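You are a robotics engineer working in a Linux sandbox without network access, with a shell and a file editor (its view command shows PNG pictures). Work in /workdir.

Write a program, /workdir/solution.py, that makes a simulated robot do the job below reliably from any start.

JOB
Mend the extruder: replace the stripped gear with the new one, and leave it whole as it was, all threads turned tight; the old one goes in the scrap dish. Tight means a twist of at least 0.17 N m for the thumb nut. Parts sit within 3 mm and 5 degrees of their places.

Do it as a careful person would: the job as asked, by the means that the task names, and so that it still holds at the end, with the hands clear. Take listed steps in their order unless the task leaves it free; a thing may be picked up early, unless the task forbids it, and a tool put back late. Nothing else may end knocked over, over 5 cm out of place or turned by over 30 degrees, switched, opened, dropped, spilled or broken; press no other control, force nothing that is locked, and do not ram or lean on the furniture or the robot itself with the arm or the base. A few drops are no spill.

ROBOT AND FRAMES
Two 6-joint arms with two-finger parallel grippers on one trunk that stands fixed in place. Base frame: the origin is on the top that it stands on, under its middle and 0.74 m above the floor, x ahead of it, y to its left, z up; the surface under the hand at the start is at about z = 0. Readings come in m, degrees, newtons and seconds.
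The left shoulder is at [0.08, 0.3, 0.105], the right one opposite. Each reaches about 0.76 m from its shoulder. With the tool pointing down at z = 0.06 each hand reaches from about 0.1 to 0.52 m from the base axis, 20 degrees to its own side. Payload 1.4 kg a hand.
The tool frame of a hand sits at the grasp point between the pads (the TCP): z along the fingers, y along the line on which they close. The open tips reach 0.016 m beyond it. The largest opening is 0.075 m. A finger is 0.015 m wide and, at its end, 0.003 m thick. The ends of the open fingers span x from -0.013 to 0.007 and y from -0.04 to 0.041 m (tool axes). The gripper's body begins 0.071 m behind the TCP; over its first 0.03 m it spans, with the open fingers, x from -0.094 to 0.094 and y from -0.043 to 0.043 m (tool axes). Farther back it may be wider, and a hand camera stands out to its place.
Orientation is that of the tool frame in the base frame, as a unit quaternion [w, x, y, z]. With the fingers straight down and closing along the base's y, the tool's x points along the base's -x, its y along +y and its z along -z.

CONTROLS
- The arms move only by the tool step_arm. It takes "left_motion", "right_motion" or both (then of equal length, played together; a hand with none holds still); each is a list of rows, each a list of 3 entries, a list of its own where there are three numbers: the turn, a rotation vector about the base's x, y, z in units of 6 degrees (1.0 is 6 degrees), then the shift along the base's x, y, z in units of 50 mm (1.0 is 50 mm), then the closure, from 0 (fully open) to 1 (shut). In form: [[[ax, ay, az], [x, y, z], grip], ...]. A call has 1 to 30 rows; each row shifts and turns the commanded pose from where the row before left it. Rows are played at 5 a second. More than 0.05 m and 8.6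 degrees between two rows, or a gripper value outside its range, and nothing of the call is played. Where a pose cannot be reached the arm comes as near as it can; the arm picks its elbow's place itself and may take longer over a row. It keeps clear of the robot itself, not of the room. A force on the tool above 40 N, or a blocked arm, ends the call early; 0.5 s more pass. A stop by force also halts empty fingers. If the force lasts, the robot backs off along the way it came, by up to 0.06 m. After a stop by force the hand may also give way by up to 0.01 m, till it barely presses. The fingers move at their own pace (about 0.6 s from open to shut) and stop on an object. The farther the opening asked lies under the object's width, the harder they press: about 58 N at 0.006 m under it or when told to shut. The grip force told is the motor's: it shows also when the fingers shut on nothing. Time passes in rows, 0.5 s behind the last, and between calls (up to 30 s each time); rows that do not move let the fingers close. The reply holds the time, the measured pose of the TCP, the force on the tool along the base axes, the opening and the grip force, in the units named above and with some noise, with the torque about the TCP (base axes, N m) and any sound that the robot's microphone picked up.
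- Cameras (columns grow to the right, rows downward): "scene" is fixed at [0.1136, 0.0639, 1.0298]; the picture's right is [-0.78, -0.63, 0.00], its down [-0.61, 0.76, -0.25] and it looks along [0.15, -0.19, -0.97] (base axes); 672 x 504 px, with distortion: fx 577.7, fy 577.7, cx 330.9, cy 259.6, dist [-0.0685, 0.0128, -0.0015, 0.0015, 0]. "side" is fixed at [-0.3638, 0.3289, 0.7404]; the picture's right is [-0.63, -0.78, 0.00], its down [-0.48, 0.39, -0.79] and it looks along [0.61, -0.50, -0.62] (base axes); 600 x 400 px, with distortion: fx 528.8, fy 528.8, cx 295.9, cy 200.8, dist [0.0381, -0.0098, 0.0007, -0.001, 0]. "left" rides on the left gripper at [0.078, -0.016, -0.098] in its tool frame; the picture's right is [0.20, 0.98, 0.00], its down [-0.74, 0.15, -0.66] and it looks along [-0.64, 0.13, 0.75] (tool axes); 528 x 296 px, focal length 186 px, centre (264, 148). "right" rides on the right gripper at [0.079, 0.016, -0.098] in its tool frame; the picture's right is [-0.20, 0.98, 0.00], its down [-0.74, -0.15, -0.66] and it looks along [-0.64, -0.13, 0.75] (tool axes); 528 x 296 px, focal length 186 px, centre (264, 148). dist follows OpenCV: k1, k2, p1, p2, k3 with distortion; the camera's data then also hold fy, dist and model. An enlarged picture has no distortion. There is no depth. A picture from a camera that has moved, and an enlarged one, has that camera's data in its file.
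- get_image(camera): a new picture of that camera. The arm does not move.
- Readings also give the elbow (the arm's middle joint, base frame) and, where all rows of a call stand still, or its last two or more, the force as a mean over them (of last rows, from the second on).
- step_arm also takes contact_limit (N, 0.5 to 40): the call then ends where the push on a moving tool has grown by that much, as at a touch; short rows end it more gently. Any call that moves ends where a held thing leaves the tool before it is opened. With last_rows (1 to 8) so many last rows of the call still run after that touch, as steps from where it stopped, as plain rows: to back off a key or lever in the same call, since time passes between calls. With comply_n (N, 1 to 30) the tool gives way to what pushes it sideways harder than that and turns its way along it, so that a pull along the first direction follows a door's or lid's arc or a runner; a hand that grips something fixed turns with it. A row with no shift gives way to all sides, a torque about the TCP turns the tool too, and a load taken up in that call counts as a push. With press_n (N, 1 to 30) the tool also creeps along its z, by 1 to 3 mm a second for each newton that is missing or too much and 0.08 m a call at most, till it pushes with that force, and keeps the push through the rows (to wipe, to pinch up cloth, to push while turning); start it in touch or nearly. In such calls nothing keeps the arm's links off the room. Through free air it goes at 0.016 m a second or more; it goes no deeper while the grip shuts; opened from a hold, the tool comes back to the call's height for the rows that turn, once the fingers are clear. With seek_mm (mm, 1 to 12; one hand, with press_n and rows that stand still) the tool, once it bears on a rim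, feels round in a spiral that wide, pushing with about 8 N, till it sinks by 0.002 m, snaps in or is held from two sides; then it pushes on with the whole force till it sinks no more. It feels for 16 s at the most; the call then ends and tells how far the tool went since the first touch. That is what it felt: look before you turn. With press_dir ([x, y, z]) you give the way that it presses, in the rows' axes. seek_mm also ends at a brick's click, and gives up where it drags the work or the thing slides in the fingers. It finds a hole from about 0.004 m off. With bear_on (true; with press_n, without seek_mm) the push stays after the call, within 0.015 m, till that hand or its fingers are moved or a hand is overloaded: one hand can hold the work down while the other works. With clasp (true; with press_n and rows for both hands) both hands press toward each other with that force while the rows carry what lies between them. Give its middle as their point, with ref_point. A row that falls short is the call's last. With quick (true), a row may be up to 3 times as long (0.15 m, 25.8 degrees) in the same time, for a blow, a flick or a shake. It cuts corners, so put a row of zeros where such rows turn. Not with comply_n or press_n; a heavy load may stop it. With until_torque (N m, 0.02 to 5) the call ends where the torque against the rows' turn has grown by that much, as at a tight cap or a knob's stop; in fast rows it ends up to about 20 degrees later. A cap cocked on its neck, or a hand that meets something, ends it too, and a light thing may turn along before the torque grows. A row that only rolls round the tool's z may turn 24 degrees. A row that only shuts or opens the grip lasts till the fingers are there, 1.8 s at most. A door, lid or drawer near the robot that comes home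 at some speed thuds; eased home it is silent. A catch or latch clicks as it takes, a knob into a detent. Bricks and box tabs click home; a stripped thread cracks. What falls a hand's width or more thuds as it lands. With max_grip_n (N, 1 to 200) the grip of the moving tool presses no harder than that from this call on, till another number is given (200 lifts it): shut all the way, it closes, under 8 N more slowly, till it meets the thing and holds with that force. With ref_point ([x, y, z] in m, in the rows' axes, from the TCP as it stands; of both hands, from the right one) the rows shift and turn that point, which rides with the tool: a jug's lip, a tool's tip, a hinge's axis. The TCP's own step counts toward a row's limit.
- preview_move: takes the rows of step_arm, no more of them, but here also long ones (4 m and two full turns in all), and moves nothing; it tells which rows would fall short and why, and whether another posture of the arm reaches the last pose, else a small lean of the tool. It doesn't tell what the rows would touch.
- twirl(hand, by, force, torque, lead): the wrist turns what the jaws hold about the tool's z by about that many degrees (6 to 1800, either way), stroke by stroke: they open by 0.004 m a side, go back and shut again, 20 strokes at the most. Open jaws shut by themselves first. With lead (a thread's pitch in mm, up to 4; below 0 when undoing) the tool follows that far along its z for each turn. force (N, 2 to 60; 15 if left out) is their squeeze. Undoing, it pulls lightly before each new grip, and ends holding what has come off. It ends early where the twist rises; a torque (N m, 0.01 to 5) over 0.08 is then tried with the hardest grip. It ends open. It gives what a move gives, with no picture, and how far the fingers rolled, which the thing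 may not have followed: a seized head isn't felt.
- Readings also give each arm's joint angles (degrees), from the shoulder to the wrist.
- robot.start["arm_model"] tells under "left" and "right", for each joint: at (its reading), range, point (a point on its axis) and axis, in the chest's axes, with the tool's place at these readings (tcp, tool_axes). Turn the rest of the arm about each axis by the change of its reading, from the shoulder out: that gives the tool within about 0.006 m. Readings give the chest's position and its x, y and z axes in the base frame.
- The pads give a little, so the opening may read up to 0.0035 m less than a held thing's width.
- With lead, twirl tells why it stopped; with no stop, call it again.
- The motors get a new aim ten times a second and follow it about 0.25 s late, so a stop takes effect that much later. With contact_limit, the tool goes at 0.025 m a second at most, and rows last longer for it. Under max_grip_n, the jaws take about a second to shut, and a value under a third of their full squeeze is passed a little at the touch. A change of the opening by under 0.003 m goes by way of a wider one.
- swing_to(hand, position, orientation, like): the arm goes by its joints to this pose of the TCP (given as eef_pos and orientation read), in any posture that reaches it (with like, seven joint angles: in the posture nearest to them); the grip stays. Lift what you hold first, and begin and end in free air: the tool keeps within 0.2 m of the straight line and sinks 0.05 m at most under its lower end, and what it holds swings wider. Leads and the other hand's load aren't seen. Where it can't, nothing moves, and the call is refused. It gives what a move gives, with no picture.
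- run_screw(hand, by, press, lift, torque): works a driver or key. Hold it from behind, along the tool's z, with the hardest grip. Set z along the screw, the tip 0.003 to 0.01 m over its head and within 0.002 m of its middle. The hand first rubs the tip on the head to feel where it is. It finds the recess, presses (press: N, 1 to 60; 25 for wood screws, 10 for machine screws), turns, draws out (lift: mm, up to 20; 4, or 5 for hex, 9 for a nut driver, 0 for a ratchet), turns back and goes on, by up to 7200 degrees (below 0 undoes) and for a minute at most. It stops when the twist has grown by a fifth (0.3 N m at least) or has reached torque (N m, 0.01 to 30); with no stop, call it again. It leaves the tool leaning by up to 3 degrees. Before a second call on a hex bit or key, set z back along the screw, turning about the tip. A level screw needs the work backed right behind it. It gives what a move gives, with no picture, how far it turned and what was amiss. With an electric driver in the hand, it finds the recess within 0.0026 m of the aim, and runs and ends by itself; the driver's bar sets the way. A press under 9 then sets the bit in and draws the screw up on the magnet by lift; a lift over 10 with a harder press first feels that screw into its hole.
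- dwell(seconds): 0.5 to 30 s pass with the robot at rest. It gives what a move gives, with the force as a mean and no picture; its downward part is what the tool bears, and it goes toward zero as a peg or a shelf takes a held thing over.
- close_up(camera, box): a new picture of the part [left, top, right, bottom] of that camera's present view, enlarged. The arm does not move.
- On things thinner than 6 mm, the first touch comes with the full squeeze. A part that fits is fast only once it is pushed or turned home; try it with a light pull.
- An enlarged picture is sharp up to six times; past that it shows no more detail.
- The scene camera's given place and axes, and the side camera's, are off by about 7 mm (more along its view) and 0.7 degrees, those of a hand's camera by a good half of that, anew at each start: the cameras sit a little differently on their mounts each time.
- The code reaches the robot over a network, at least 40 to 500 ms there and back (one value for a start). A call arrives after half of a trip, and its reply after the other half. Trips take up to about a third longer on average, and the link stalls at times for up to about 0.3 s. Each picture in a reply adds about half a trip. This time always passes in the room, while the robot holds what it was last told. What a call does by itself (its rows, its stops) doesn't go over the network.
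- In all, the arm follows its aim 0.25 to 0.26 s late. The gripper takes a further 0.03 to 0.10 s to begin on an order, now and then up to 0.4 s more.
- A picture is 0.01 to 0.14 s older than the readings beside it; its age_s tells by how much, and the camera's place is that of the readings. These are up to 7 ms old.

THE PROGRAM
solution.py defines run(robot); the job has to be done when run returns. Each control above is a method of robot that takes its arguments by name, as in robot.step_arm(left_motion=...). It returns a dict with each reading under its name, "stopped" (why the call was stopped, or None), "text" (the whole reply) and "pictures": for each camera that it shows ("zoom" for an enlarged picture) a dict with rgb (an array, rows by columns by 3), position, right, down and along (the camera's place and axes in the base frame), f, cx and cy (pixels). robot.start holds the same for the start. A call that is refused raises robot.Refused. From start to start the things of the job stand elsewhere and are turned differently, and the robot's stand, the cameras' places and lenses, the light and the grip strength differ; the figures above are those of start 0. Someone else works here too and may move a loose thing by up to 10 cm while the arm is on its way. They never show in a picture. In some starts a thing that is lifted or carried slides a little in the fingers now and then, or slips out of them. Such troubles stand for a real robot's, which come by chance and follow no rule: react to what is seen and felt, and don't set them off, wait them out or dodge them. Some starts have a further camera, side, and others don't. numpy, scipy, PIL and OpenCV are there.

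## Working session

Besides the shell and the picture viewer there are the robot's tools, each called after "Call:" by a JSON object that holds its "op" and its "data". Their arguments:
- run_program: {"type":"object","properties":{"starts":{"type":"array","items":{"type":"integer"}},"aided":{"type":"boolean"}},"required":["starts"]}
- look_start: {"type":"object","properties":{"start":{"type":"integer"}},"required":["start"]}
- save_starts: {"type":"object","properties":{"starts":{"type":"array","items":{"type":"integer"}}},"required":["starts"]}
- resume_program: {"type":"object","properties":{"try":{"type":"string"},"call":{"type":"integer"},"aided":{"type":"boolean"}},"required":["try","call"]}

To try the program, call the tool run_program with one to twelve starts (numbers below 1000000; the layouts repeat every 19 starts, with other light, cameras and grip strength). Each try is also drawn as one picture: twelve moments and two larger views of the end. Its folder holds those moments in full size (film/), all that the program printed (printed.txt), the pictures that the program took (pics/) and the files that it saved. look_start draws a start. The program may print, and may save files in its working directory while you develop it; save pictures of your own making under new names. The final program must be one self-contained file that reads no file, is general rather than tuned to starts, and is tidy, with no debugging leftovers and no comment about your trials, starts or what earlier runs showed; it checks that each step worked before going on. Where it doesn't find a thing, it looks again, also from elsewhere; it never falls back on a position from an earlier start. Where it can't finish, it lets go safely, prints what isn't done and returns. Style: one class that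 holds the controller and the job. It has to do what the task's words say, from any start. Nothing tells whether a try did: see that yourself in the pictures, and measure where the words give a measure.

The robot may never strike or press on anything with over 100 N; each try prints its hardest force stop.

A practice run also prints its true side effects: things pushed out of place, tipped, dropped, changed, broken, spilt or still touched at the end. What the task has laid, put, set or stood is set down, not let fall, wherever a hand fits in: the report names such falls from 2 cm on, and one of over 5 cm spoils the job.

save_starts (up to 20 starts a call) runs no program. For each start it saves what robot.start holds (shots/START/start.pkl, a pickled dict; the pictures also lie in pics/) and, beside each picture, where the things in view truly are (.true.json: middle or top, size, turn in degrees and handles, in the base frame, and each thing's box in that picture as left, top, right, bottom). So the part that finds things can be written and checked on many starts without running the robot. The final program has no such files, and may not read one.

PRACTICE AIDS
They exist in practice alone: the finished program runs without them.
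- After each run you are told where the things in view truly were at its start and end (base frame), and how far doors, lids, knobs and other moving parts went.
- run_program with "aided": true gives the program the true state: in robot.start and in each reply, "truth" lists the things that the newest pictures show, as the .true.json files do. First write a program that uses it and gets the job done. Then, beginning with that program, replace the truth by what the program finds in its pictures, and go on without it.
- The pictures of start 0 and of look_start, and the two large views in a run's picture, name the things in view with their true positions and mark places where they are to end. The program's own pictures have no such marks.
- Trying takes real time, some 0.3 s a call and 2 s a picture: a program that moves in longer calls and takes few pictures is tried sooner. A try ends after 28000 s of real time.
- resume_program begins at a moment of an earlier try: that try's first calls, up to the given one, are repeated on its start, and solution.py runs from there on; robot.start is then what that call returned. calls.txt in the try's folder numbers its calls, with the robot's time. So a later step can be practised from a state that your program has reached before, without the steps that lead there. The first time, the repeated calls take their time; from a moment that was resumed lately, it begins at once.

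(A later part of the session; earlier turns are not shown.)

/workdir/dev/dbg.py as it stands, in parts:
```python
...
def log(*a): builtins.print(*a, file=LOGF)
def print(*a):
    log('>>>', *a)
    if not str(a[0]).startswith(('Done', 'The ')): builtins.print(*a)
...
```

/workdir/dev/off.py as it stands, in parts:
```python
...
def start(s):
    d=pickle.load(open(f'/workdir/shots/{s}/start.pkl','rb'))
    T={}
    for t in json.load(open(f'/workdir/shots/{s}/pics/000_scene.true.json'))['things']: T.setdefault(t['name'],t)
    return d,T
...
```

```bash
cd /workdir/runs; for r in 017_*; do echo == $r; grep -n '>>>' $r/log.txt | cut -c1-130 | awk '{ $1=$1; print }' | uniq -c -f1 | head -30; done
```

```text
== 017_start0
      1 36:>>> Done: find the things.
      1 89:>>> Done: take off the feed knob.
      1 193:>>> Done: take off the first thumb nut.
      1 306:>>> Done: take off the second thumb nut.
      1 365:>>> Done: take off the cover.
      1 424:>>> Done: put the stripped gear in the scrap dish.
      1 435:>>> Trouble: the new gear is not where it was.
      7 447:>>> Trouble: no clear way leads the left hand to [ 0.062 -0.109 0.052].
      1 527:>>> Not done: put on the new gear; put on the cover; put on the first thumb nut; put on the second thumb nut; put on the feed
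== 017_start11
      1 36:>>> Done: find the things.
      1 89:>>> Done: take off the feed knob.
      1 177:>>> Trouble: the first thumb nut slipped out of the fingers.
      1 185:>>> Done: take off the first thumb nut.
      1 293:>>> Done: take off the second thumb nut.
      1 354:>>> Done: take off the cover.
      1 420:>>> Done: put the stripped gear in the scrap dish.
      1 462:>>> Trouble: the new gear slipped out of the fingers.
      8 518:>>> Trouble: the new gear is not made out in the hand.
      1 611:>>> Not done: put on the new gear; put on the cover; put on the first thumb nut; put on the second thumb nut; put on the feed
== 017_start16
      1 39:>>> Done: find the things.
      1 94:>>> Done: take off the feed knob.
      1 276:>>> Done: take off the first thumb nut.
      1 382:>>> Done: take off the second thumb nut.
      1 446:>>> Done: take off the cover.
      1 512:>>> Done: put the stripped gear in the scrap dish.
      1 615:>>> Done: put on the new gear.
      1 725:>>> Done: put on the cover.
      1 841:>>> Trouble: the left hand was stopped in row 2 (left hand): the force on the tool passed its limit at 43 N (the readings are
      1 939:>>> Trouble: the left hand was stopped in row 3 (left hand): the force on the tool passed its limit at 41 N (the readings are
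      2 1067:>>> Trouble: the left hand was stopped in row 2 (left hand): the force on the tool passed its limit at 44 N (the readings are
      1 1286:>>> Trouble: the left hand was stopped in row 2 (left hand): the force on the tool passed its limit at 43 N (the readings are
      1 1424:>>> Trouble: the left hand was stopped in row 2 (left hand): the force on the tool passed its limit at 45 N (the readings are
      1 1437:>>> Trouble: the first thumb nut slipped out of the fingers.
      1 1451:>>> Trouble: the first thumb nut is not where it was.
      1 1459:>>> Not done: put on the first thumb nut; put on the second thumb nut; put on the feed knob; draw the hands clear.
== 017_start2
      1 52:>>> Done: find the things.
      1 107:>>> Done: take off the feed knob.
      1 218:>>> Done: take off the first thumb nut.
      1 317:>>> Done: take off the second thumb nut.
      1 378:>>> Done: take off the cover.
      1 413:>>> Trouble: the stripped gear slipped out of the fingers.
      1 475:>>> Done: put the stripped gear in the scrap dish.
      1 637:>>> Done: put on the new gear.
      1 735:>>> Done: put on the cover.
      1 870:>>> The first thumb nut is tight, at 0.45 N m on the wrist.
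      1 879:>>> Done: put on the first thumb nut.
      1 1008:>>> The second thumb nut is tight, at 0.45 N m on the wrist.
      1 1017:>>> Done: put on the second thumb nut.
      1 1120:>>> Done: put on the feed knob.
      1 1125:>>> Done: draw the hands clear.
== 017_start5
      1 36:>>> Done: find the things.
      1 92:>>> Done: take off the feed knob.
      1 201:>>> Done: take off the first thumb nut.
      8 211:>>> Trouble: the left hand does not reach [ 0.237 -0.008 0.13 ].
      1 310:>>> Not done: take off the second thumb nut; take off the cover; put the stripped gear in the scrap dish; put on the new gear;
== 017_start7
      1 35:>>> Done: find the things.
      1 86:>>> Done: take off the feed knob.
      1 189:>>> Done: take off the first thumb nut.
      1 293:>>> Done: take off the second thumb nut.
      1 352:>>> Done: take off the cover.
      1 407:>>> Done: put the stripped gear in the scrap dish.
      2 452:>>> Trouble: the left hand has met something.
      1 637:>>> Trouble: the left hand was stopped in row 2 (left hand): the force on the tool passed its limit at 44 N (the readings are
      1 658:>>> Trouble: the left hand has met something.
      1 683:>>> Trouble: the left hand does not get to [0.224 0.1 0.106].
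      3 702:>>> Trouble: the left hand has met something.
      1 781:>>> Not done: put on the new gear; put on the cover; put on the first thumb nut; put on the second thumb nut; put on the feed
```

```bash
cd /workdir/runs; sed -n 408,470p 017_start7/log.txt | sed "s/{'yaw': //; s/'tilt': /t/; s/}//" | tr -s ' ' | cut -c1-150; echo ......; sed -n 540,640p 017_start7/log.txt | sed "s/{'yaw': //; s/'tilt': /t/; s/}//" | tr -s ' ' | cut -c1-130
```

```text
CKPT 214
#214 464s put_on new gear
#214 464s fetch new gear 
#214 464s look_round
#215 464s pick_up left new gear [295.5 120.2 26.5]
#215 464s reach_round left new gear [295.5 120.2 26.5]
#215 464s go_round left [295.5 120.2 51.5]
#216 472s . l21 [292.5 119.6 54.2] y33 t0.1 F [1.42, -0.82, -0.03] Tz 0.02 w 0.0317 0 
#217 472s fit[48] n2 sh0.57 e322 [3.5 1.2 2.8] [ 0.2 0.3 -0.1] 0.4s
#218 474s . l1 [292.5 120.4 46.8] y34 t0.1 F [1.67, -1.24, 0.15] Tz -0.01 w 0.0317 0 
#219 474s fit[49] n2 sh0.61 e312 [0.3 0.5 0.8] [-0.1 0.1 -0. ] 0.4s
#220 477s . l2 [291.9 119.1 28.8] y34 t0.4 F [0.11, -0.14, 0.59] Tz 0.0 w 0.0317 0 
#221 478s . l1 [291.3 119.7 27.1] y34 t0.4 F [0.6, -0.21, 0.47] Tz -0.02 w 0.0317 0 
#222 478s fit[50] n2 sh0.70 e284 [ 1.2 1.1 -0.1] [-0.2 0. -0. ] 0.3s
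#223 480s . l1 [291. 119.3 27. ] y34 t0.4 F [0.19, 0.08, 0.57] Tz 0.0 w 0.0317 0 
#224 482s . l1 [289.7 118.8 26.7] y34 t0.3 F [1.29, -0.21, -0.1] Tz -0.01 w 0.0317 0 
#224 482s take_hold left new gear
 TRUE new gear [307. 131. 10.] -167.0, t0
#225 484s . l0 [290.2 118.8 26.8] y34 t0.3 F [-0.83, 0.69, 0.01] Tz 0.0 w 0.0146 56 
 TRUE new gear [308. 130. 28.] -167.0, t0
#226 486s . l3 [290.8 117.8 45.6] y34 t0.3 F [0.39, 0.02, -1.31] Tz 0.01 w 0.0146 56 
#227 486s fit[51] n2 sh0.62 e304 [-1.3 -0.6 -0. ] [0.1 1.2 0. ] 0.4s
#227 486s held [ 1.3 -0.6 26. ] axis [-1.3 -0.4] at [290.4 116.2 19.8]
#227 486s lead_on left new gear [223.3 102.7 85. ]
#227 486s go_round left [223.3 102.7 147. ]
 TRUE new gear [235. 114. 131.] 70.0, t1
#228 494s . l26 [222.1 104.2 149.1] y-89 t1.3 F [1.4, -1.54, 0.6] Tz 0.02 w 0.0146 56 
#229 494s fit[52] n2 sh0.62 e335 [-2.3 -0.7 5.2] [ 0. -2.3 -0. ] 0.4s
#229 494s held [ 3.6 -1.4 20.7] axis [ 1. -0.4] at [220.7 108. 128.2]
#230 494s fit[53] n14 sh0.79 e374 [-0.9 -0.5 -1. ] [-0.2 0.2 -0. ] 0.6s
 TRUE new gear [234. 110. 90.] 69.0, t1
#231 498s . l5 [221.2 99.6 107.7] y-90 t1.1 F [0.18, -0.63, 3.83] Tz -0.02 w 0.0146 56 
#232 500s . l1 [222.1 100.4 107.6] y-90 t1.1 F [-0.54, -0.81, 8.54] Tz -0.02 w 0.0146 56 
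#233 501s . l1 [222.6 100.5 107.3] y-90 t1.4 F [-2.49, -0.18, 11.07] Tz -0.01 w 0.0146 56 
 TRUE new gear [235. 110. 90.] 69.0, t2
#234 503s . l1 [222.8 100.3 107.2] y-90 t1.8 F [-2.37, -0.04, 11.87] Tz 0.03 w 0.0146 56 
#235 504s . l1 [223. 100.5 107.3] y-90 t1.7 F [-1.18, -2.39, 13.59] Tz -0.03 w 0.0146 56 
#236 506s . l1 [222.9 100.8 107.2] y-90 t1.4 F [-1.12, -2.82, 15.58] Tz -0.03 w 0.0146 56 
#237 507s . l1 [223.1 100.4 107.2] y-90 t1.7 F [-2.25, 0.22, 11.57] Tz -0.02 w 0.0146 56 
#237 507s line_up left new gear [222.5 103.4 83. ]
#238 507s fit[54] n2 sh0.59 e315 [-0.3 -0.1 0.3] [ 0. -0. 0.] 0.4s
#238 507s held [ 3.9 -1.4 20.5] axis [ 1. -0.4] at [221.8 105.5 86.8]
#239 507s fit[55] n14 sh0.83 e299 [-1.9 0.8 -1.6] [-0.1 0.3 0.4] 0.5s
#240 510s . l1 [221.9 100.7 107. ] y-90 t1.6 F [-2.56, -3.42, 25.2] Tz 0.01 w 0.0146 56 
>>> Trouble: the left hand has met something.
#240 510s back_off new gear
#241 512s . l1 [222. 100.8 107. ] y-90 t1.6 F [-2.57, -3.35, 25.0] Tz 0.03 w 0.0146 56 
 TRUE new gear [245. 103. 111.] 70.0, t1
#242 514s . l5 [231.1 93.1 130.8] y-90 t1.1 F [0.11, -0.1, -1.14] Tz 0.0 w 0.0146 56 
#242 514s put_on new gear
#242 514s lead_on left new gear [224.1 99.2 79.4]
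#242 514s go_round left [224.1 99.2 141.4]
 TRUE new gear [239. 111. 123.] 69.0, t2
#243 516s . l1 [225.3 100.1 142.9] y-90 t1.3 F [0.13, 0.03, -1.47] Tz 0.0 w 0.0146 56 
#244 516s fit[56] n2 sh0.60 e315 [0.1 0. 0.2] [ 0. -0.3 0. ] 0.4s
#244 516s held [ 3.8 -1.4 20.3] axis [ 1.4 -0.4] at [224.3 105.2 122.6]
#245 516s fit[57] n14 sh0.89 e361 [-0.9 -0.9 0.2] [-0.1 0.1 -0.1] 0.3s
 TRUE new gear [237. 113. 90.] 69.0, t3
#246 520s . l4 [223.6 101.9 108.6] y-90 t2.0 F [-0.17, 0.09, 1.74] Tz 0.01 w 0.0146 56 
#247 521s . l1 [223.6 101.7 108.1] y-90 t2.0 F [-0.61, 0.08, 8.82] Tz 0.0 w 0.0146 55 
#248 522s . l1 [223.3 101.2 107.9] y-90 t2.2 F [-1.14, 0.34, 10.71] Tz -0.02 w 0.0146 56 
#249 524s . l1 [223.4 101.6 107.7] y-90 t2.0 F [-0.23, -1.18, 13.94] Tz -0.01 w 0.0146 56 
#250 525s . l1 [223.4 101.2 107.4] y-90 t2.2 F [-0.89, 0.39, 15.08] Tz -0.01 w 0.0146 55 
......
 TRUE new gear [235. 114. 80.] 69.0, t3
#298 591s . l1 [223.4 101.3 99. ] y-90 t2.1 F [-1.97, 13.46, 5.86] Tz 0.01 w 0.0146 56 
 TRUE new gear [235. 115. 77.] 69.0, t3
#299 593s . l1 [223.5 101.6 96.2] y-90 t2.1 F [-2.33, 12.73, 5.24] Tz 0.02 w 0.0146 56 
 TRUE new gear [235. 115. 76.] 69.0, t3
#300 594s . l1 [223.3 101.3 95. ] y-90 t2.1 F [-2.08, 13.53, 5.71] Tz 0.0 w 0.0146 56 
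 TRUE new gear [235. 115. 75.] 69.0, t3
#301 595s . l1 [223.3 101.4 93.6] y-90 t2.1 F [-2.61, 13.01, 5.84] Tz 0.0 w 0.0146 55 
 TRUE new gear [235. 115. 73.] 69.0, t3
#302 597s . l1 [223.3 101.5 91.7] y-90 t2.0 F [-1.97, 13.63, 6.9] Tz -0.02 w 0.0146 56 
#302 597s lower -> True
#302 597s held_height left new gear
#303 598s . l1 [223.7 101.4 92.3] y-90 t2.2 F [-4.75, 16.65, -2.69] Tz -0.03 w 0.0146 56 
#304 598s fit[68] n2 sh0.58 e308 [-0.7 -0. 0. ] [-0.1 1.9 -0. ] 0.4s
#304 598s held [ 5.2 -1.5 20. ] axis [-4.8 0.2] at [222.5 106.6 71.9]
#305 598s fit[69] n14 sh0.79 e312 [ 4. 2. -0.4] [ 0.3 -0.6 -0. ] 0.7s
#305 598s held_height -> 0.0132 raised 0.0
#305 598s lower left 0.0212
#306 602s . l1 [222. 104.3 92.5] y-90 t1.5 F [-4.08, 15.13, 0.33] Tz -0.01 w 0.0146 56 
#307 603s . l1 [222.1 104.2 91.9] y-90 t1.6 F [-2.22, 12.4, 6.27] Tz 0.04 w 0.0146 56 
 TRUE new gear [235. 115. 71.] 69.0, t3
#308 604s . l1 [222.2 104. 90.4] y-90 t1.7 F [-1.77, 12.38, 7.64] Tz 0.03 w 0.0146 56 
 TRUE new gear [235. 115. 70.] 69.0, t3
#309 606s . l1 [222.7 103.7 88.6] y-90 t1.8 F [-3.41, 12.78, 9.54] Tz -0.01 w 0.0146 56 
 TRUE new gear [235. 115. 69.] 69.0, t3
#310 607s . l1 [222.8 103.8 88. ] y-90 t1.8 F [-3.61, 11.37, 15.05] Tz -0.04 w 0.0146 56 
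#310 607s lower -> True
#311 609s . l1 [222.8 103.3 87.8] y-92 t2.0 F [-4.4, 12.73, 16.49] Tz 0.07 w 0.0146 56 
#311 609s lower left 0.0172
#312 610s . l1 [223. 103.3 87. ] y-93 t2.1 F [-3.03, 11.71, 20.08] Tz 0.04 w 0.0146 56 
#313 612s . l1 [223.1 103.5 86.8] y-93 t2.0 F [-3.93, 11.72, 24.39] Tz 0.0 w 0.0146 56 
#313 612s lower -> True
#313 612s held_height left new gear
#314 613s . l1 [223.4 102.8 88.3] y-93 t2.5 F [-6.14, 16.09, 1.84] Tz -0.03 w 0.0146 56 
#315 613s fit[70] n2 sh0.59 e309 [0.2 0. 0.1] [-0. -1.1 -0. ] 0.4s
#315 613s held [ 5. -1.5 19.9] axis [-3.7 0.3] at [222. 107.7 67.9]
#316 613s fit[71] n14 sh0.80 e317 [ 2.6 1. -0.5] [ 0.1 -0.4 -0.1] 0.6s
#316 613s held_height -> 0.0093 raised 0.0
#316 613s lower left 0.0173
#317 616s . l1 [222.5 104.6 88.4] y-93 t2.2 F [-4.63, 15.23, 4.25] Tz 0.01 w 0.0146 56 
#318 618s . l1 [222.3 104.7 88.2] y-93 t2.2 F [-4.32, 13.47, 7.68] Tz -0.05 w 0.0146 56 
#319 619s . l1 [222.3 104.8 87.9] y-93 t2.2 F [-2.15, 11.2, 14.78] Tz -0.01 w 0.0146 56 
#319 619s lower -> True
#320 621s . l2 [222.1 103.5 87.5] y-86 t2.2 F [-2.17, 12.26, 16.82] Tz -0.09 w 0.0146 56 
#320 621s lower left 0.0133
#321 622s . l1 [222.2 103.4 87. ] y-86 t2.5 F [-2.39, 11.39, 22.36] Tz -0.03 w 0.0146 56 
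#322 624s . l1 [221.9 103.6 86.1] y-86 t2.6 F [-2.69, 11.35, 28.11] Tz -0.02 w 0.0146 56 
#322 624s lower -> True
#322 624s held_height left new gear
#323 625s . l1 [222.1 102.6 88.4] y-86 t2.8 F [-2.54, 15.22, 5.08] Tz -0.02 w 0.0146 56 
#324 625s fit[72] n2 sh0.65 e308 [ 0.1 -0. 0. ] [ 0.1 -0.4 0. ] 0.4s
#324 625s held [ 4.9 -1.6 19.9] axis [-3.3 0.1] at [221. 107.3 68.1]
#325 625s fit[73] n14 sh0.76 e353 [ 2.7 0.6 -0. ] [ 0.1 -0.4 0.1] 0.7s
#325 625s held_height -> 0.009 raised 0.0
#325 625s lower left 0.017
#326 629s . l1 [221.7 104.4 87.7] y-86 t2.7 F [-1.53, 11.68, 11.92] Tz 0.03 w 0.0146 56 
#327 630s . l1 [221.6 104.4 87.4] y-86 t2.9 F [-1.99, 11.52, 16.37] Tz -0.02 w 0.0146 56 
#328 632s . l1 [221.6 104.4 87. ] y-86 t3.1 F [-2.44, 11.18, 22.21] Tz -0.01 w 0.0146 56 
#328 632s lower -> True
#329 633s . l2 [222.2 104.1 86.8] y-93 t3.0 F [-4.66, 12.16, 21.46] Tz 0.1 w 0.0146 56 
#329 633s lower left 0.013
#330 635s . l1 [222.2 104.2 86.5] y-93 t3.1 F [-4.13, 9.85, 25.55] Tz 0.08 w 0.0146 56 
#331 636s . l1 [222.3 104.3 85. ] y-93 t3.0 F [-4.15, 9.43, 28.57] Tz 0.09 w 0.0146 56 
#331 636s lower -> True
#331 636s held_height left new gear
#332 638s . l1 [223. 103.4 87.6] y-93 t3.8 F [-6.11, 13.86, 8.87] Tz 0.0 w 0.0146 56 
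#333 638s fit[74] n2 sh0.58 e308 [-0.1 -0.1 0.1] [-0.3 0.1 0. ] 0.4s
#333 638s held [ 5. -1.7 19.8] axis [-3.4 0.4] at [221.9 108.1 67.3]
#334 638s fit[75] n14 sh0.79 e318 [ 1.7 0.7 -0.8] [ 0.1 -0.3 -0.1] 0.5s
#334 638s held_height -> 0.0091 raised 0.0
#334 638s lower left 0.0171
#335 641s . l1 [222.3 104.8 88. ] y-93 t3.4 F [-6.23, 14.05, 11.52] Tz -0.03 w 0.0146 56 
#336 642s . l1 [222. 104.7 87.5] y-93 t3.4 F [-4.2, 12.02, 17.5] Tz 0.0 w 0.0146 56 
#337 644s . l1 [222. 104.8 87.1] y-93 t3.5 F [-3.71, 10.81, 24.23] Tz 0.03 w 0.0146 56 
#337 644s lower -> True
#338 645s . l1 [221.8 104.3 86.9] y-90 t3.6 F [-2.57, 11.61, 25.32] Tz -0.14 w 0.0146 56 
#338 645s lower left 0.0131
#339 647s . l1 [221.6 104.3 85.8] y-90 t3.6 F [-2.65, 11.32, 28.17] Tz -0.04 w 0.0146 56 
#340 648s . l1 [221.6 104.4 84.2] y-90 t3.8 F [-3.56, 10.57, 31.82] Tz 0.01 w 0.0146 56 
#341 650s . l1 [221.5 104.3 83.9] y-90 t3.9 F [-3.27, 10.79, 36.59] Tz 0.01 w 0.0146 56 
#341 650s lower -> True
#341 650s held_height left new gear
#342 651s . l1 [221.8 103.5 87.2] y-90 t4.5 F [-2.52, 13.74, 17.75] Tz 0.04 w 0.0146 56 
#343 651s fit[76] n2 sh0.61 e309 [-0.3 -0.1 0.1] [-0.2 0.9 0. ] 0.4s
#343 651s held [ 5.3 -1.7 19.8] axis [-4.4 0.6] at [220.9 108.3 67. ]
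#344 651s fit[77] n14 sh0.75 e362 [ 1.4 -0. -0.7] [-0. -0.2 0. ] 0.7s
#344 651s held_height -> 0.0087 raised 0.0
#344 651s lower left 0.0167
#345 654s . l1 [221.6 104.5 87.5] y-90 t4.3 F [-2.73, 13.99, 21.46] Tz 0.01 w 0.0146 56 
#346 656s . l1 [221.6 105. 86.8] y-90 t4.4 F [-3.43, 11.08, 27.99] Tz 0.04 w 0.0146 56 
#347 657s . l1 [221.8 104.8 85.5] y-90 t4.5 F [-3.4, 10.73, 28.36] Tz -0.01 w 0.0146 56 
#348 658s . l1 [221.6 105. 84.4] y-90 t4.4 F [-3.45, 11.49, 32.03] Tz 0.05 w 0.0146 56 
#348 658s lower -> True
#349 660s . l2 [221.9 104.7 83.9] y-97 t5.1 F [-6.69, 11.8, 33.39] Tz 0.19 w 0.0146 57 
#349 660s lower left 0.0127
#350 662s . l1 [221.8 104.6 83.6] y-97 t5.0 F [-6.71, 13.35, 34.66] Tz 0.07 w 0.0146 55 
#351 663s . l1 [220.7 106.4 87.2] y-97 t4.9 F [-1.3, 1.5, 13.1] Tz -0.03 w 0.0146 55 stopped in row 2 (left hand): the force on th
>>> Trouble: the left hand was stopped in row 2 (left hand): the force on the tool passed its limit at 44 N (the readings are from
#351 663s back_off new gear
#352 664s . l1 [220.8 106.9 87.3] y-97 t4.7 F [-1.47, 1.29, 12.7] Tz 0.01 w 0.0146 56 {'stops so far': '1, the hardest at 44 N'
 TRUE new gear [236. 113. 118.] 61.0, t0
```

```bash
cd /workdir/runs; cat > /workdir/dev/v.sh <<'E'
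#!/bin/bash
# v.sh RUN from to [width]
sed -n "$2,$3p" /workdir/runs/$1/log.txt | sed "s/{'yaw': //; s/'tilt': /t/; s/}//; s/\([0-9]\.[0-9]\)[0-9],/\1,/g; s/ [0-9]*s / /; s/, /,/g" | tr -s ' ' | cut -c1-${4:-120}
E
chmod +x /workdir/dev/v.sh; /workdir/dev/v.sh 017_start2 655 800 | grep -v TRUE | head -130
```

```text
#356 . l1 [240.1 342.7 16.4] y91 t0.1 F [-0.6,-0.9,-0.09] Tz 0.03 w 0.0597 0 
#357 fit[85] n1 sh0.98 e202 [ 0.3 1. -0.4] [ 0.2 -0.2 -0. ] 0.1s
#357 take_hold left cover
#358 . l0 [240.6 342.6 16.7] y91 t0.1 F [-0.3,-0.3,-0.05] Tz -0.01 w 0.0431 58 
#359 . l3 [240.4 341.9 36. ] y90 t0.1 F [-0.1,-0.1,-1.42] Tz 0.03 w 0.0431 58 
#360 fit[86] n1 sh0.97 e152 [-0. -0.2 -0.2] [ 0.2 -0.2 0.1] 0.1s
#360 held [ 0.2 -0.2 17.6] axis [ 0.3 -0.3] at [240.3 341.6 18.4]
#360 lead_on left cover [226.7 132.2 99.6]
#360 go_round left [226.7 132.2 141.6]
#362 . l34 [226. 131.7 142.6] y-89 t0.3 F [-0.6,1.2,-1.06] Tz 0.03 w 0.0431 58 
#363 fit[87] n1 sh0.86 e152 [-0. -0. -0.3] [ 0. -0.3 -0. ] 0.1s
#363 held [ 0.2 -0.2 18. ] axis [ 0.6 -0.3] at [225.9 131.5 124.4]
#364 fit[88] n16 sh0.96 e138 [ 0.5 -1.6 -0.5] [-0.3 -0.1 -0.2] 0.4s
#365 . l2 [224.4 134.3 132.8] y-90 t1.3 F [0.2,0.2,0.1] Tz 0.02 w 0.0431 58 
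#366 . l1 [226.7 132. 131.4] y-90 t0.8 F [0.1,-0.2,-0.3] Tz 0.03 w 0.0431 58 
#366 line_up left cover [226.4 132.5 111. ]
#367 fit[89] n1 sh0.86 e152 [-0. 0. 0.1] [-0.1 0. -0. ] 0.1s
#367 held [ 0.2 -0.2 17.9] axis [ 0.6 -0.2] at [226.5 132.2 113.3]
#368 fit[90] n16 sh0.97 e116 [ 0.4 0.6 -0.4] [ 0. -0.1 0.1] 0.4s
#369 . l1 [226.2 131.7 130.6] y-90 t0.8 F [0.4,-0.1,0.37] Tz 0.02 w 0.0431 57 
#370 . l1 [227.2 131.4 129.3] y-90 t0.8 F [0.0,0.2,0.26] Tz 0.01 w 0.0431 58 
#371 . l1 [226.8 132.1 128.4] y-90 t1.0 F [0.4,-0.6,0.5] Tz 0.01 w 0.0431 58 
#372 fit[91] n1 sh0.86 e152 [-0. 0. 0.] [-0.1 0.2 0. ] 0.1s
#372 held [ 0.3 -0.2 17.9] axis [ 0.4 -0.1] at [226.7 132.4 110.3]
#373 fit[92] n16 sh0.98 e115 [-0.2 0.6 -0.3] [-0. -0. 0.1] 0.5s
#373 lower left 0.039
#374 . l1 [226.8 131.7 127.4] y-89 t0.9 F [0.2,-0.3,0.01] Tz 0.01 w 0.0431 58 
#375 . l1 [226.4 131.9 124.4] y-89 t1.0 F [0.4,-0.7,0.44] Tz -0.01 w 0.0431 58 
#376 . l1 [226.8 131.9 122.3] y-89 t0.9 F [0.7,-0.8,0.16] Tz 0.03 w 0.0431 58 
#377 . l1 [226.3 132.5 120.4] y-89 t1.0 F [0.9,-1.2,0.5] Tz 0.0 w 0.0431 58 
#378 . l1 [226.1 132. 118.5] y-90 t1.0 F [0.4,-1.1,0.47] Tz -0.02 w 0.0431 57 
#379 . l1 [226. 132.2 116.5] y-90 t0.9 F [0.8,-1.2,0.41] Tz 0.02 w 0.0431 58 
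#380 . l1 [225.9 132.3 113.8] y-90 t0.9 F [0.4,-1.2,-0.23] Tz 0.03 w 0.0431 58 
#381 . l1 [226.1 132. 112.4] y-90 t0.9 F [0.6,-0.8,0.25] Tz 0.03 w 0.0431 58 
#382 . l1 [226.3 132.6 110.6] y-89 t0.9 F [0.2,-1.0,0.33] Tz 0.03 w 0.0431 58 
#383 . l1 [226.4 132.2 109. ] y-89 t0.9 F [0.1,-0.3,0.19] Tz 0.02 w 0.0431 58 
#384 . l1 [226.4 131.6 107.3] y-90 t0.7 F [0.2,0.1,0.22] Tz 0.01 w 0.0431 58 
#385 . l1 [226. 132.6 104.5] y-89 t0.9 F [0.5,-0.4,0.18] Tz 0.03 w 0.0431 58 
#386 . l1 [226. 132.4 103.1] y-90 t0.9 F [-0.0,-0.3,0.58] Tz 0.03 w 0.0431 59 
#387 . l1 [226.1 131.9 101. ] y-90 t0.8 F [0.0,-0.1,0.27] Tz 0.02 w 0.0431 58 
#388 . l1 [226.2 131.9 100.7] y-90 t0.7 F [-0.2,-0.2,4.33] Tz 0.03 w 0.0431 58 
#389 . l1 [226. 132. 99.9] y-90 t0.8 F [1.0,-2.3,11.62] Tz 0.05 w 0.0431 58 
#389 lower -> True
#389 held_height left cover
#390 . l1 [226.2 132.3 100.2] y-89 t0.8 F [0.7,-1.8,6.1] Tz 0.02 w 0.0431 58 
#391 fit[93] n1 sh0.84 e152 [-0.9 -0.1 0.4] [ 0. -0.6 0.1] 0.2s
#391 held [ 1.1 -0.2 17.5] axis [ 1. -0.2] at [226.2 133.5 82.6]
#392 fit[94] n16 sh0.90 e141 [ 0.5 0.1 -0.2] [ 0. -0. 0.1] 0.4s
#392 held_height -> 0.0007 raised 0.0
#392 let_go left
#393 . l1 [226.8 133. 100.5] y-89 t0.8 F [-0.3,-1.6,3.83] Tz 0.0 w 0.0431 58 
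#394 . l0 [227.1 133. 100. ] y-90 t0.7 F [-0.3,-1.2,1.31] Tz 0.01 w 0.0581 0 
#395 . l3 [229. 132.4 118.5] y-90 t0.4 F [-0.0,0.1,-1.01] Tz 0.05 w 0.0581 0 
#395 sight_mounted left cover
#396 fit[95] n17 sh0.92 e178 [-0.4 0.2 0.6] [ 0. -0. 0.2] 0.2s
#397 fit[96] n1 sh0.89 e198 [-0.7 -0.2 0.6] [ 0.1 -0.1 -0.2] 0.1s
#397 sight_mounted -> True raised 0.6
>>> Done: put on the cover.
CKPT 397
#397 put_on first thumb nut
#397 fetch first thumb nut 
#397 look_round
#398 pick_up left first thumb nut [219.4 479.8 18.7]
#398 reach_round left first thumb nut [219.4 479.8 18.7]
#398 go_round left [219.4 479.8 38.7]
#399 . l28 [216.2 481.4 41.8] y49 t0.4 F [-0.0,0.0,0.56] Tz 0.03 w 0.0412 0 
#400 fit[97] n1 sh0.99 e180 [ 1.1 6. -0.7] [0.2 0.2 0.1] 0.2s
#401 . l1 [217.5 484.4 37.5] y50 t0.3 F [-0.3,-0.9,0.48] Tz -0.04 w 0.0412 0 
#402 fit[98] n1 sh0.98 e184 [ 0. 0.2 -0.2] [ 0.2 0.1 -0. ] 0.2s
#403 . l2 [217.9 484.1 18. ] y50 t0.1 F [-0.2,-0.2,0.94] Tz -0.01 w 0.0412 0 
#404 fit[99] n1 sh0.98 e186 [-0.5 -0.8 -0.4] [ 0.2 0.2 -0. ] 0.2s
#404 take_hold left first thumb nut
#405 . l0 [218. 484.5 18.1] y50 t0.4 F [-0.5,-0.4,1.14] Tz 0.02 w 0.0238 58 
#406 . l3 [218.8 485.7 34. ] y50 t0.6 F [0.4,-0.2,-1.6] Tz 0.0 w 0.0238 58 
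#407 fit[100] n1 sh0.95 e151 [ 0.1 -0.1 0.3] [0. 0.3 0. ] 0.1s
#407 held [-0. -0.1 17.9] axis [-0.4 -0.3] at [218.8 485.6 16.2]
#407 swing left first thumb nut
#407 swing -> (-113.8432964637045,56.156703536295495) raised 0.0
#407 lead_on left first thumb nut [226. 188.5 110.5]
#407 go_round left [225.8 188.5 132.9]
#408 . l17 [227.2 186.6 135.4] y56 t0.9 F [1.0,-0.2,0.13] Tz 0.0 w 0.0238 58 
#409 fit[101] n1 sh0.95 e151 [ 0. 0. -0.1] [-0. 0.3 0. ] 0.1s
#409 held [-0.1 -0.1 18. ] axis [-0.6 -0.2] at [227.3 186.4 117.4]
#410 fit[102] n17 sh0.90 e307 [0.3 0. 0.2] [ 0.1 -0. -0.2] 0.4s
#411 . l1 [222.6 189.7 129.2] y56 t0.7 F [1.9,-0.0,0.2] Tz -0.05 w 0.0238 58 
#412 . l1 [223.4 188.6 128.5] y56 t0.7 F [-0.6,0.5,-0.59] Tz -0.04 w 0.0238 58 
#413 . l1 [225.5 188.4 127.2] y56 t0.7 F [-1.1,0.4,-1.54] Tz -0.04 w 0.0238 58 
#413 line_up left first thumb nut [226. 188.5 107. ]
#414 fit[103] n1 sh0.97 e151 [-0. -0. 0.] [ 0. -0. 0.] 0.1s
#414 held [-0. -0.1 17.9] axis [-0.6 -0.3] at [225.4 188.5 109.3]
#415 fit[104] n17 sh0.88 e296 [-0.2 1.3 0.2] [ 0.1 -0. 0.1] 0.4s
#416 . l1 [227.3 187.8 126.2] y56 t0.7 F [0.9,-0.8,0.72] Tz 0.0 w 0.0238 58 
#417 . l1 [226.6 188.6 124.7] y56 t0.7 F [0.9,-0.9,0.21] Tz 0.02 w 0.0238 58 
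#418 . l1 [226.4 188.3 125.3] y56 t0.8 F [0.5,-0.5,-1.02] Tz -0.02 w 0.0238 58 
#419 . l1 [226. 188.3 124.7] y56 t0.7 F [1.0,-0.6,0.2] Tz -0.01 w 0.0238 58 
#420 fit[105] n1 sh0.96 e151 [ 0. 0. -0.] [ 0. -0. 0.] 0.2s
#420 held [-0. -0. 18.] axis [-0.6 -0.3] at [225.9 188.4 106.6]
#421 fit[106] n17 sh0.88 e295 [-0. 0.4 0.1] [ 0. -0. 0.] 0.3s
#421 lower left 0.025
#422 . l1 [226.1 188.6 122.8] y56 t0.7 F [0.7,-0.6,0.42] Tz -0.02 w 0.0238 58 
#423 . l1 [225.6 188.6 121.2] y56 t0.8 F [1.4,-0.7,0.31] Tz -0.01 w 0.0238 58 
#424 . l1 [226. 188.5 118.6] y56 t0.8 F [0.8,-0.4,0.29] Tz 0.04 w 0.0238 58 
#425 . l1 [225.5 188.3 116.7] y56 t0.8 F [1.9,-0.6,0.77] Tz -0.01 w 0.0238 58 
#426 . l1 [226.2 188.1 114.8] y56 t1.0 F [1.3,-0.6,-0.36] Tz -0.04 w 0.0238 58 
#427 . l1 [226.4 188.7 114.4] y57 t1.0 F [3.2,-0.7,7.51] Tz -0.03 w 0.0238 58 
#427 lower -> True
#427 held_height left first thumb nut
#428 . l1 [226.2 188.4 114.7] y57 t1.0 F [2.3,-1.2,1.24] Tz 0.02 w 0.0238 58 
#429 fit[107] n1 sh0.95 e153 [-0.4 -0.1 0.3] [0.1 1.2 0. ] 0.2s
#429 held [ 0.4 -0.1 17.7] axis [-1.8 -0.4] at [226.2 187.9 97.1]
#430 fit[108] n17 sh0.85 e292 [0.2 0.5 0.1] [ 0.1 -0. -0. ] 0.4s
```

```bash
cd /workdir/runs; /workdir/dev/v.sh 017_start2 1018 1125 | grep -v '\. l1' | head -70; /workdir/dev/v.sh 017_start2 1060 1120 | grep  '\. l1' | cut -c1-70
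```

```text
CKPT 565
#565 put_on feed knob
#565 fetch feed knob 
#565 look_round
#566 pick_up left feed knob [ 80.3 121.4 18.1]
#566 reach_round left feed knob [ 80.3 121.4 18.1]
#566 go_round left [ 80.3 121.4 48.1]
#567 . l9 [ 78.4 121.8 50.1] y1 t0.6 F [0.8,-0.3,0.3] Tz -0.04 w 0.0412 0 
#568 fit[145] n2 sh0.76 e291 [-1.4 -3.8 1.3] [-0.3 -0. -0. ] 0.4s
#569 . l2 [ 79.4 119. 39.5] y1 t0.3 F [0.0,0.3,0.86] Tz 0.02 w 0.0412 0 
#570 fit[146] n2 sh0.77 e289 [ 0.1 -0.4 0.3] [-0.1 -0. 0. ] 0.5s
#571 . l3 [ 78.8 119.2 18.6] y1 t0.1 F [0.1,-0.0,0.61] Tz 0.01 w 0.0412 0 
#572 fit[147] n2 sh0.67 e290 [-0.2 -0.8 0.3] [-0.1 0. -0. ] 0.5s
#573 take_hold left feed knob
 TRUE feed knob [ 89. 121. 9.] -50.0,t0
#574 . l0 [ 78.4 119.1 17.7] y0 t0.1 F [1.0,0.6,1.86] Tz -0.02 w 0.0238 58 
 TRUE feed knob [ 90. 117. 27.] -50.0,t1
#575 . l3 [ 79.7 115.7 36.5] y0 t0.7 F [0.2,-0.0,-0.81] Tz 0.04 w 0.0238 58 
#576 fit[148] n2 sh0.74 e270 [-0.4 -0.1 1.1] [-0. 0.2 0. ] 0.4s
#576 held [ 0.3 -0.1 16.2] axis [-0.2 0.1] at [ 79.6 115.4 20.4]
#576 lead_on left feed knob [226.6 141.4 110.2]
#576 go_round left [226.6 141.4 140.2]
 TRUE feed knob [236. 139. 134.] -90.0,t1
#578 fit[149] n2 sh0.71 e268 [ 0.1 -0.1 -0.1] [-0.1 -0.3 -0. ] 0.3s
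#578 held [ 0.2 -0.1 16.3] axis [0. 0.3] at [226.8 142.4 124.3]
#579 fit[150] n19 sh0.96 e698 [-1.9 -0.7 -1. ] [-0.1 0.3 -0. ] 0.4s
 TRUE feed knob [233. 142. 124.] -90.0,t1
#580 . l2 [224.1 143.5 131.7] y-40 t0.8 F [-0.5,-0.6,0.61] Tz 0.02 w 0.0238 58 
 TRUE feed knob [235. 140. 123.] -90.0,t1
#581 line_up left feed knob [226.4 141.5 111. ]
#582 fit[151] n2 sh0.74 e270 [-0.2 0. -0.1] [-0.1 2.3 0. ] 0.4s
#582 held [ 0.4 -0.1 16.4] axis [-2.2 0.4] at [225.6 141.9 113.8]
#583 fit[152] n19 sh0.97 e652 [ 0.8 -0.6 -0.5] [ 0. -0. -0.3] 0.3s
 TRUE feed knob [236. 139. 119.] -90.0,t2
 TRUE feed knob [235. 140. 119.] -90.0,t2
#586 fit[153] n2 sh0.73 e270 [ 0.1 -0.1 0.2] [-0.1 -2.1 0. ] 0.4s
#586 held [ 0.4 -0.2 16.2] axis [-0.1 0.5] at [226.6 141.2 110.4]
#587 fit[154] n19 sh0.97 e650 [ 0.6 -0.5 -0.3] [-0. -0. -0.] 0.4s
 TRUE feed knob [236. 138. 119.] -91.0,t1
 TRUE feed knob [236. 138. 120.] -91.0,t1
 TRUE feed knob [235. 138. 120.] -91.0,t1
 TRUE feed knob [235. 138. 119.] -91.0,t0
#595 fit[155] n2 sh0.71 e271 [-0.2 0. -0.1] [-0.2 2.1 -0. ] 0.3s
#595 held [ 0.5 -0.2 16.3] axis [-2.2 0.7] at [226.5 141.2 110.4]
#596 fit[156] n19 sh0.96 e644 [-0.8 -0.2 -0.3] [-0. 0.1 -0. ] 0.4s
 TRUE feed knob [232. 141. 119.] -91.0,t1
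 TRUE feed knob [235. 140. 119.] -90.0,t2
#600 lower left 0.027
 TRUE feed knob [235. 139. 118.] -90.0,t2
 TRUE feed knob [235. 139. 116.] -90.0,t2
 TRUE feed knob [235. 139. 114.] -90.0,t2
 TRUE feed knob [235. 139. 111.] -90.0,t2
 TRUE feed knob [235. 139. 109.] -90.0,t2
 TRUE feed knob [235. 139. 107.] -90.0,t2
 TRUE feed knob [235. 139. 105.] -90.0,t2
 TRUE feed knob [235. 139. 103.] -90.0,t2
#610 lower -> True
#610 held_height left feed knob
#612 fit[157] n2 sh0.74 e270 [ 0.1 -0.1 0.1] [-0. -1.8 0. ] 0.4s
#612 held [ 0.5 -0.2 16.2] axis [-0.4 0.7] at [226. 140.4 93.8]
#613 fit[158] n19 sh0.95 e618 [ 1. -0.2 -0.4] [ 0.1 0. -0.2] 0.5s
#613 held_height -> 0.0002 raised 0.0
#613 lower left 0.012
#616 lower -> True
#616 let_go left
#618 . l0 [225.6 141.1 110.8] y-40 t2.6 F [-0.0,0.6,-0.41] Tz -0.03 w 0.0388 0 
#619 . l3 [227.7 138.6 130.9] y-40 t3.2 F [-1.0,0.9,-0.92] Tz -0.03 w 0.0388 0 
#619 sight_mounted left feed knob
#620 fit[159] n21 sh0.95 e636 [-0.3 0. -0. ] [0.1 0. 0. ] 0.5s
#621 fit[160] n2 sh0.78 e336 [-0.2 -0.8 1.2] [-0.8 -0.3 -0. ] 0.4s
#588 . l1 [227.5 140.4 126.4] y-40 t1.3 F [-0.7,1.3,-1.34] Tz 0.02 w 0
#589 . l1 [227.1 140.9 127.4] y-40 t0.7 F [-1.6,1.3,-1.07] Tz 0.0 w 0.
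#590 . l1 [227.2 140.9 127.5] y-40 t0.7 F [-1.3,1.2,-0.92] Tz -0.03 w 
#591 . l1 [227.1 141.7 127.4] y-40 t0.5 F [-1.2,0.8,-0.35] Tz 0.0 w 0.
#592 . l1 [227.1 141.6 127.4] y-40 t0.5 F [-0.7,0.8,-0.35] Tz -0.05 w 
#593 . l1 [226.4 140.5 126.9] y-40 t0.5 F [-0.3,0.7,-0.44] Tz -0.02 w 
#594 . l1 [226.7 141.2 126.9] y-40 t0.5 F [0.2,-0.5,0.44] Tz -0.01 w 0
#597 . l1 [224.1 143.3 127.3] y-40 t0.9 F [1.5,-0.5,0.62] Tz -0.01 w 0
#598 . l1 [225.7 141.6 127.3] y-40 t2.0 F [1.7,-0.9,0.7] Tz -0.03 w 0.
#599 . l1 [225.6 141.4 127.2] y-40 t2.0 F [0.2,0.4,-0.21] Tz 0.01 w 0.
#600 . l1 [226.2 141.9 127.2] y-39 t2.0 F [-0.3,0.2,-0.35] Tz -0.01 w 
#601 . l1 [226.7 141.6 127.1] y-39 t2.1 F [-0.5,0.6,0.06] Tz 0.0 w 0.0
#602 . l1 [226.7 141.2 125.4] y-39 t2.1 F [0.4,0.2,0.77] Tz 0.03 w 0.0
#603 . l1 [226.7 141.2 123.4] y-39 t2.1 F [0.0,0.1,0.66] Tz -0.01 w 0.
#604 . l1 [226.2 140.8 121.4] y-39 t2.0 F [-0.1,0.1,0.82] Tz -0.03 w 0
#605 . l1 [226.2 140.8 118.2] y-39 t2.1 F [0.0,-0.0,0.65] Tz 0.0 w 0.0
#606 . l1 [226.5 140.8 117.1] y-39 t2.0 F [0.1,-0.0,0.82] Tz -0.01 w 0
#607 . l1 [226.7 141.5 114.9] y-39 t2.0 F [0.1,-0.5,0.49] Tz -0.02 w 0
#608 . l1 [226.5 141.5 112.3] y-39 t2.0 F [0.6,-0.6,0.82] Tz 0.0 w 0.0
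#609 . l1 [226.3 141.1 110.3] y-39 t2.0 F [0.6,-1.3,1.7] Tz 0.0 w 0.02
#610 . l1 [226.1 141.1 109.9] y-39 t2.2 F [2.7,-2.2,10.13] Tz -0.03 w 
#611 . l1 [225.9 140.5 110.3] y-40 t2.3 F [0.4,0.5,1.74] Tz -0.05 w 0.
#614 . l1 [226.2 141.5 110.5] y-39 t2.3 F [-0.4,0.8,1.89] Tz -0.01 w 0
#615 . l1 [225.7 141.6 110.4] y-39 t2.2 F [2.9,-1.3,10.89] Tz 0.0 w 0.
#616 . l1 [225.9 141.7 110. ] y-39 t2.4 F [2.8,-2.9,17.6] Tz 0.0 w 0.0
#617 . l1 [225.9 141.4 110.8] y-39 t2.6 F [-0.3,1.4,-0.15] Tz 0.02 w 0
```

```bash
cd /workdir/dev; cat off.py; python3 - <<'E'
from off import *
for n in range(19):
    d,T=start(n); print(n,{k:v.get('yaw') for k,v in T.items() if k in('feed knob','extruder cover','new gear','stripped gear','thumb nut')})
print(T.keys()); print(T['feed knob'])
E
cd ../runs; for r in 016_* 017_*; do grep -A1 'go_round' $r/log.txt | grep -o 'F \[[^]]*\]' | tr -d 'F[],' | awk '{z=$3; if(NR==1||z<a)a=z; if(NR==1||z>b)b=z} END{print a,b,NR}'; done
```

```text
import pickle,json,glob,sys,time
exec(open('/workdir/dev/src/10_head.py').read())
np.set_printoptions(suppress=True,linewidth=200)
def start(s):
    d=pickle.load(open(f'/workdir/shots/{s}/start.pkl','rb'))
    T={}
    for t in json.load(open(f'/workdir/shots/{s}/pics/000_scene.true.json'))['things']: T.setdefault(t['name'],t)
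    return d,T
def undist(p):
    if 'dist' not in p: return p
    K=np.array([[p['f'],0,p['cx']-.5],[0,p.get('fy',p['f']),p['cy']-.5],[0,0,1]])
    q=dict(p); q['rgb']=cv2.undistort(p['rgb'],K,np.array(p['dist'])); q.pop('dist'); return q
0 {'new gear': -165.0, 'extruder cover': -90.0, 'thumb nut': -90.0, 'feed knob': -90.0, 'stripped gear': -90.0}
1 {'new gear': 115.0, 'extruder cover': -90.0, 'thumb nut': -90.0, 'feed knob': -90.0}
2 {'new gear': 33.0, 'extruder cover': -90.0, 'thumb nut': -90.0, 'feed knob': -90.0}
3 {'new gear': 117.0, 'extruder cover': -90.0, 'thumb nut': -90.0, 'feed knob': -90.0, 'stripped gear': -90.0}
4 {'new gear': 135.0, 'extruder cover': -90.0, 'thumb nut': -90.0, 'feed knob': -90.0, 'stripped gear': -90.0}
5 {'new gear': -168.0, 'extruder cover': -90.0, 'thumb nut': -90.0, 'feed knob': -90.0, 'stripped gear': -90.0}
6 {'new gear': 18.0, 'extruder cover': -90.0, 'thumb nut': -90.0, 'feed knob': -90.0, 'stripped gear': -90.0}
7 {'new gear': -167.0, 'extruder cover': -90.0, 'thumb nut': -90.0, 'feed knob': -90.0}
8 {'new gear': 140.0, 'extruder cover': -90.0, 'thumb nut': -90.0, 'feed knob': -90.0, 'stripped gear': -90.0}
9 {'new gear': 141.0, 'extruder cover': -90.0, 'thumb nut': -90.0, 'feed knob': -90.0, 'stripped gear': -90.0}
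10 {'new gear': 149.0, 'extruder cover': -90.0, 'thumb nut': -90.0, 'feed knob': -90.0, 'stripped gear': -90.0}
11 {'new gear': -119.0, 'extruder cover': -90.0, 'thumb nut': -90.0, 'feed knob': -90.0, 'stripped gear': -90.0}
12 {'new gear': 38.0, 'extruder cover': -90.0, 'thumb nut': -90.0, 'feed knob': -90.0, 'stripped gear': -90.0}
13 {'new gear': -64.0, 'extruder cover': -90.0, 'thumb nut': -90.0, 'feed knob': -90.0, 'stripped gear': -90.0}
14 {'new gear': 174.0, 'extruder cover': -90.0, 'thumb nut': -90.0, 'feed knob': -90.0, 'stripped gear': -90.0}
15 {'new gear': 130.0, 'extruder cover': -90.0, 'thumb nut': -90.0, 'feed knob': -90.0, 'stripped gear': -90.0}
16 {'new gear': 17.0, 'extruder cover': -90.0, 'thumb nut': -90.0, 'feed knob': -90.0}
17 {'new gear': -15.0, 'extruder cover': -135.0, 'thumb nut': -135.0, 'feed knob': -135.0, 'stripped gear': -135.0}
18 {'new gear': 103.0, 'extruder cover': -90.0, 'thumb nut': -90.0, 'feed knob': -90.0}
dict_keys(['new gear', 'extruder cover', 'thumb nut', 'feed knob', 'scrap', 'scrap dish', 'filament spool', 'leaflet', 'stock carton'])
{'name': 'feed knob', 'centre': [0.185, 0.089, 0.103], 'size': [0.025, 0.025, 0.018], 'yaw': -90.0, 'tilt': 0, 'foot_top_z': [0.094, 0.112], 'box': [209, 223, 228, 243]}
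-1.07 1.1 10
-0.94 1.08 13
-1.55 1.28 16
-1.44 0.84 10
-1.33 1.11 11
-1.4 1.49 18
-0.8 1.22 18
-1.37 0.81 25
-1.63 1.16 16
-1.49 1.31 12
```

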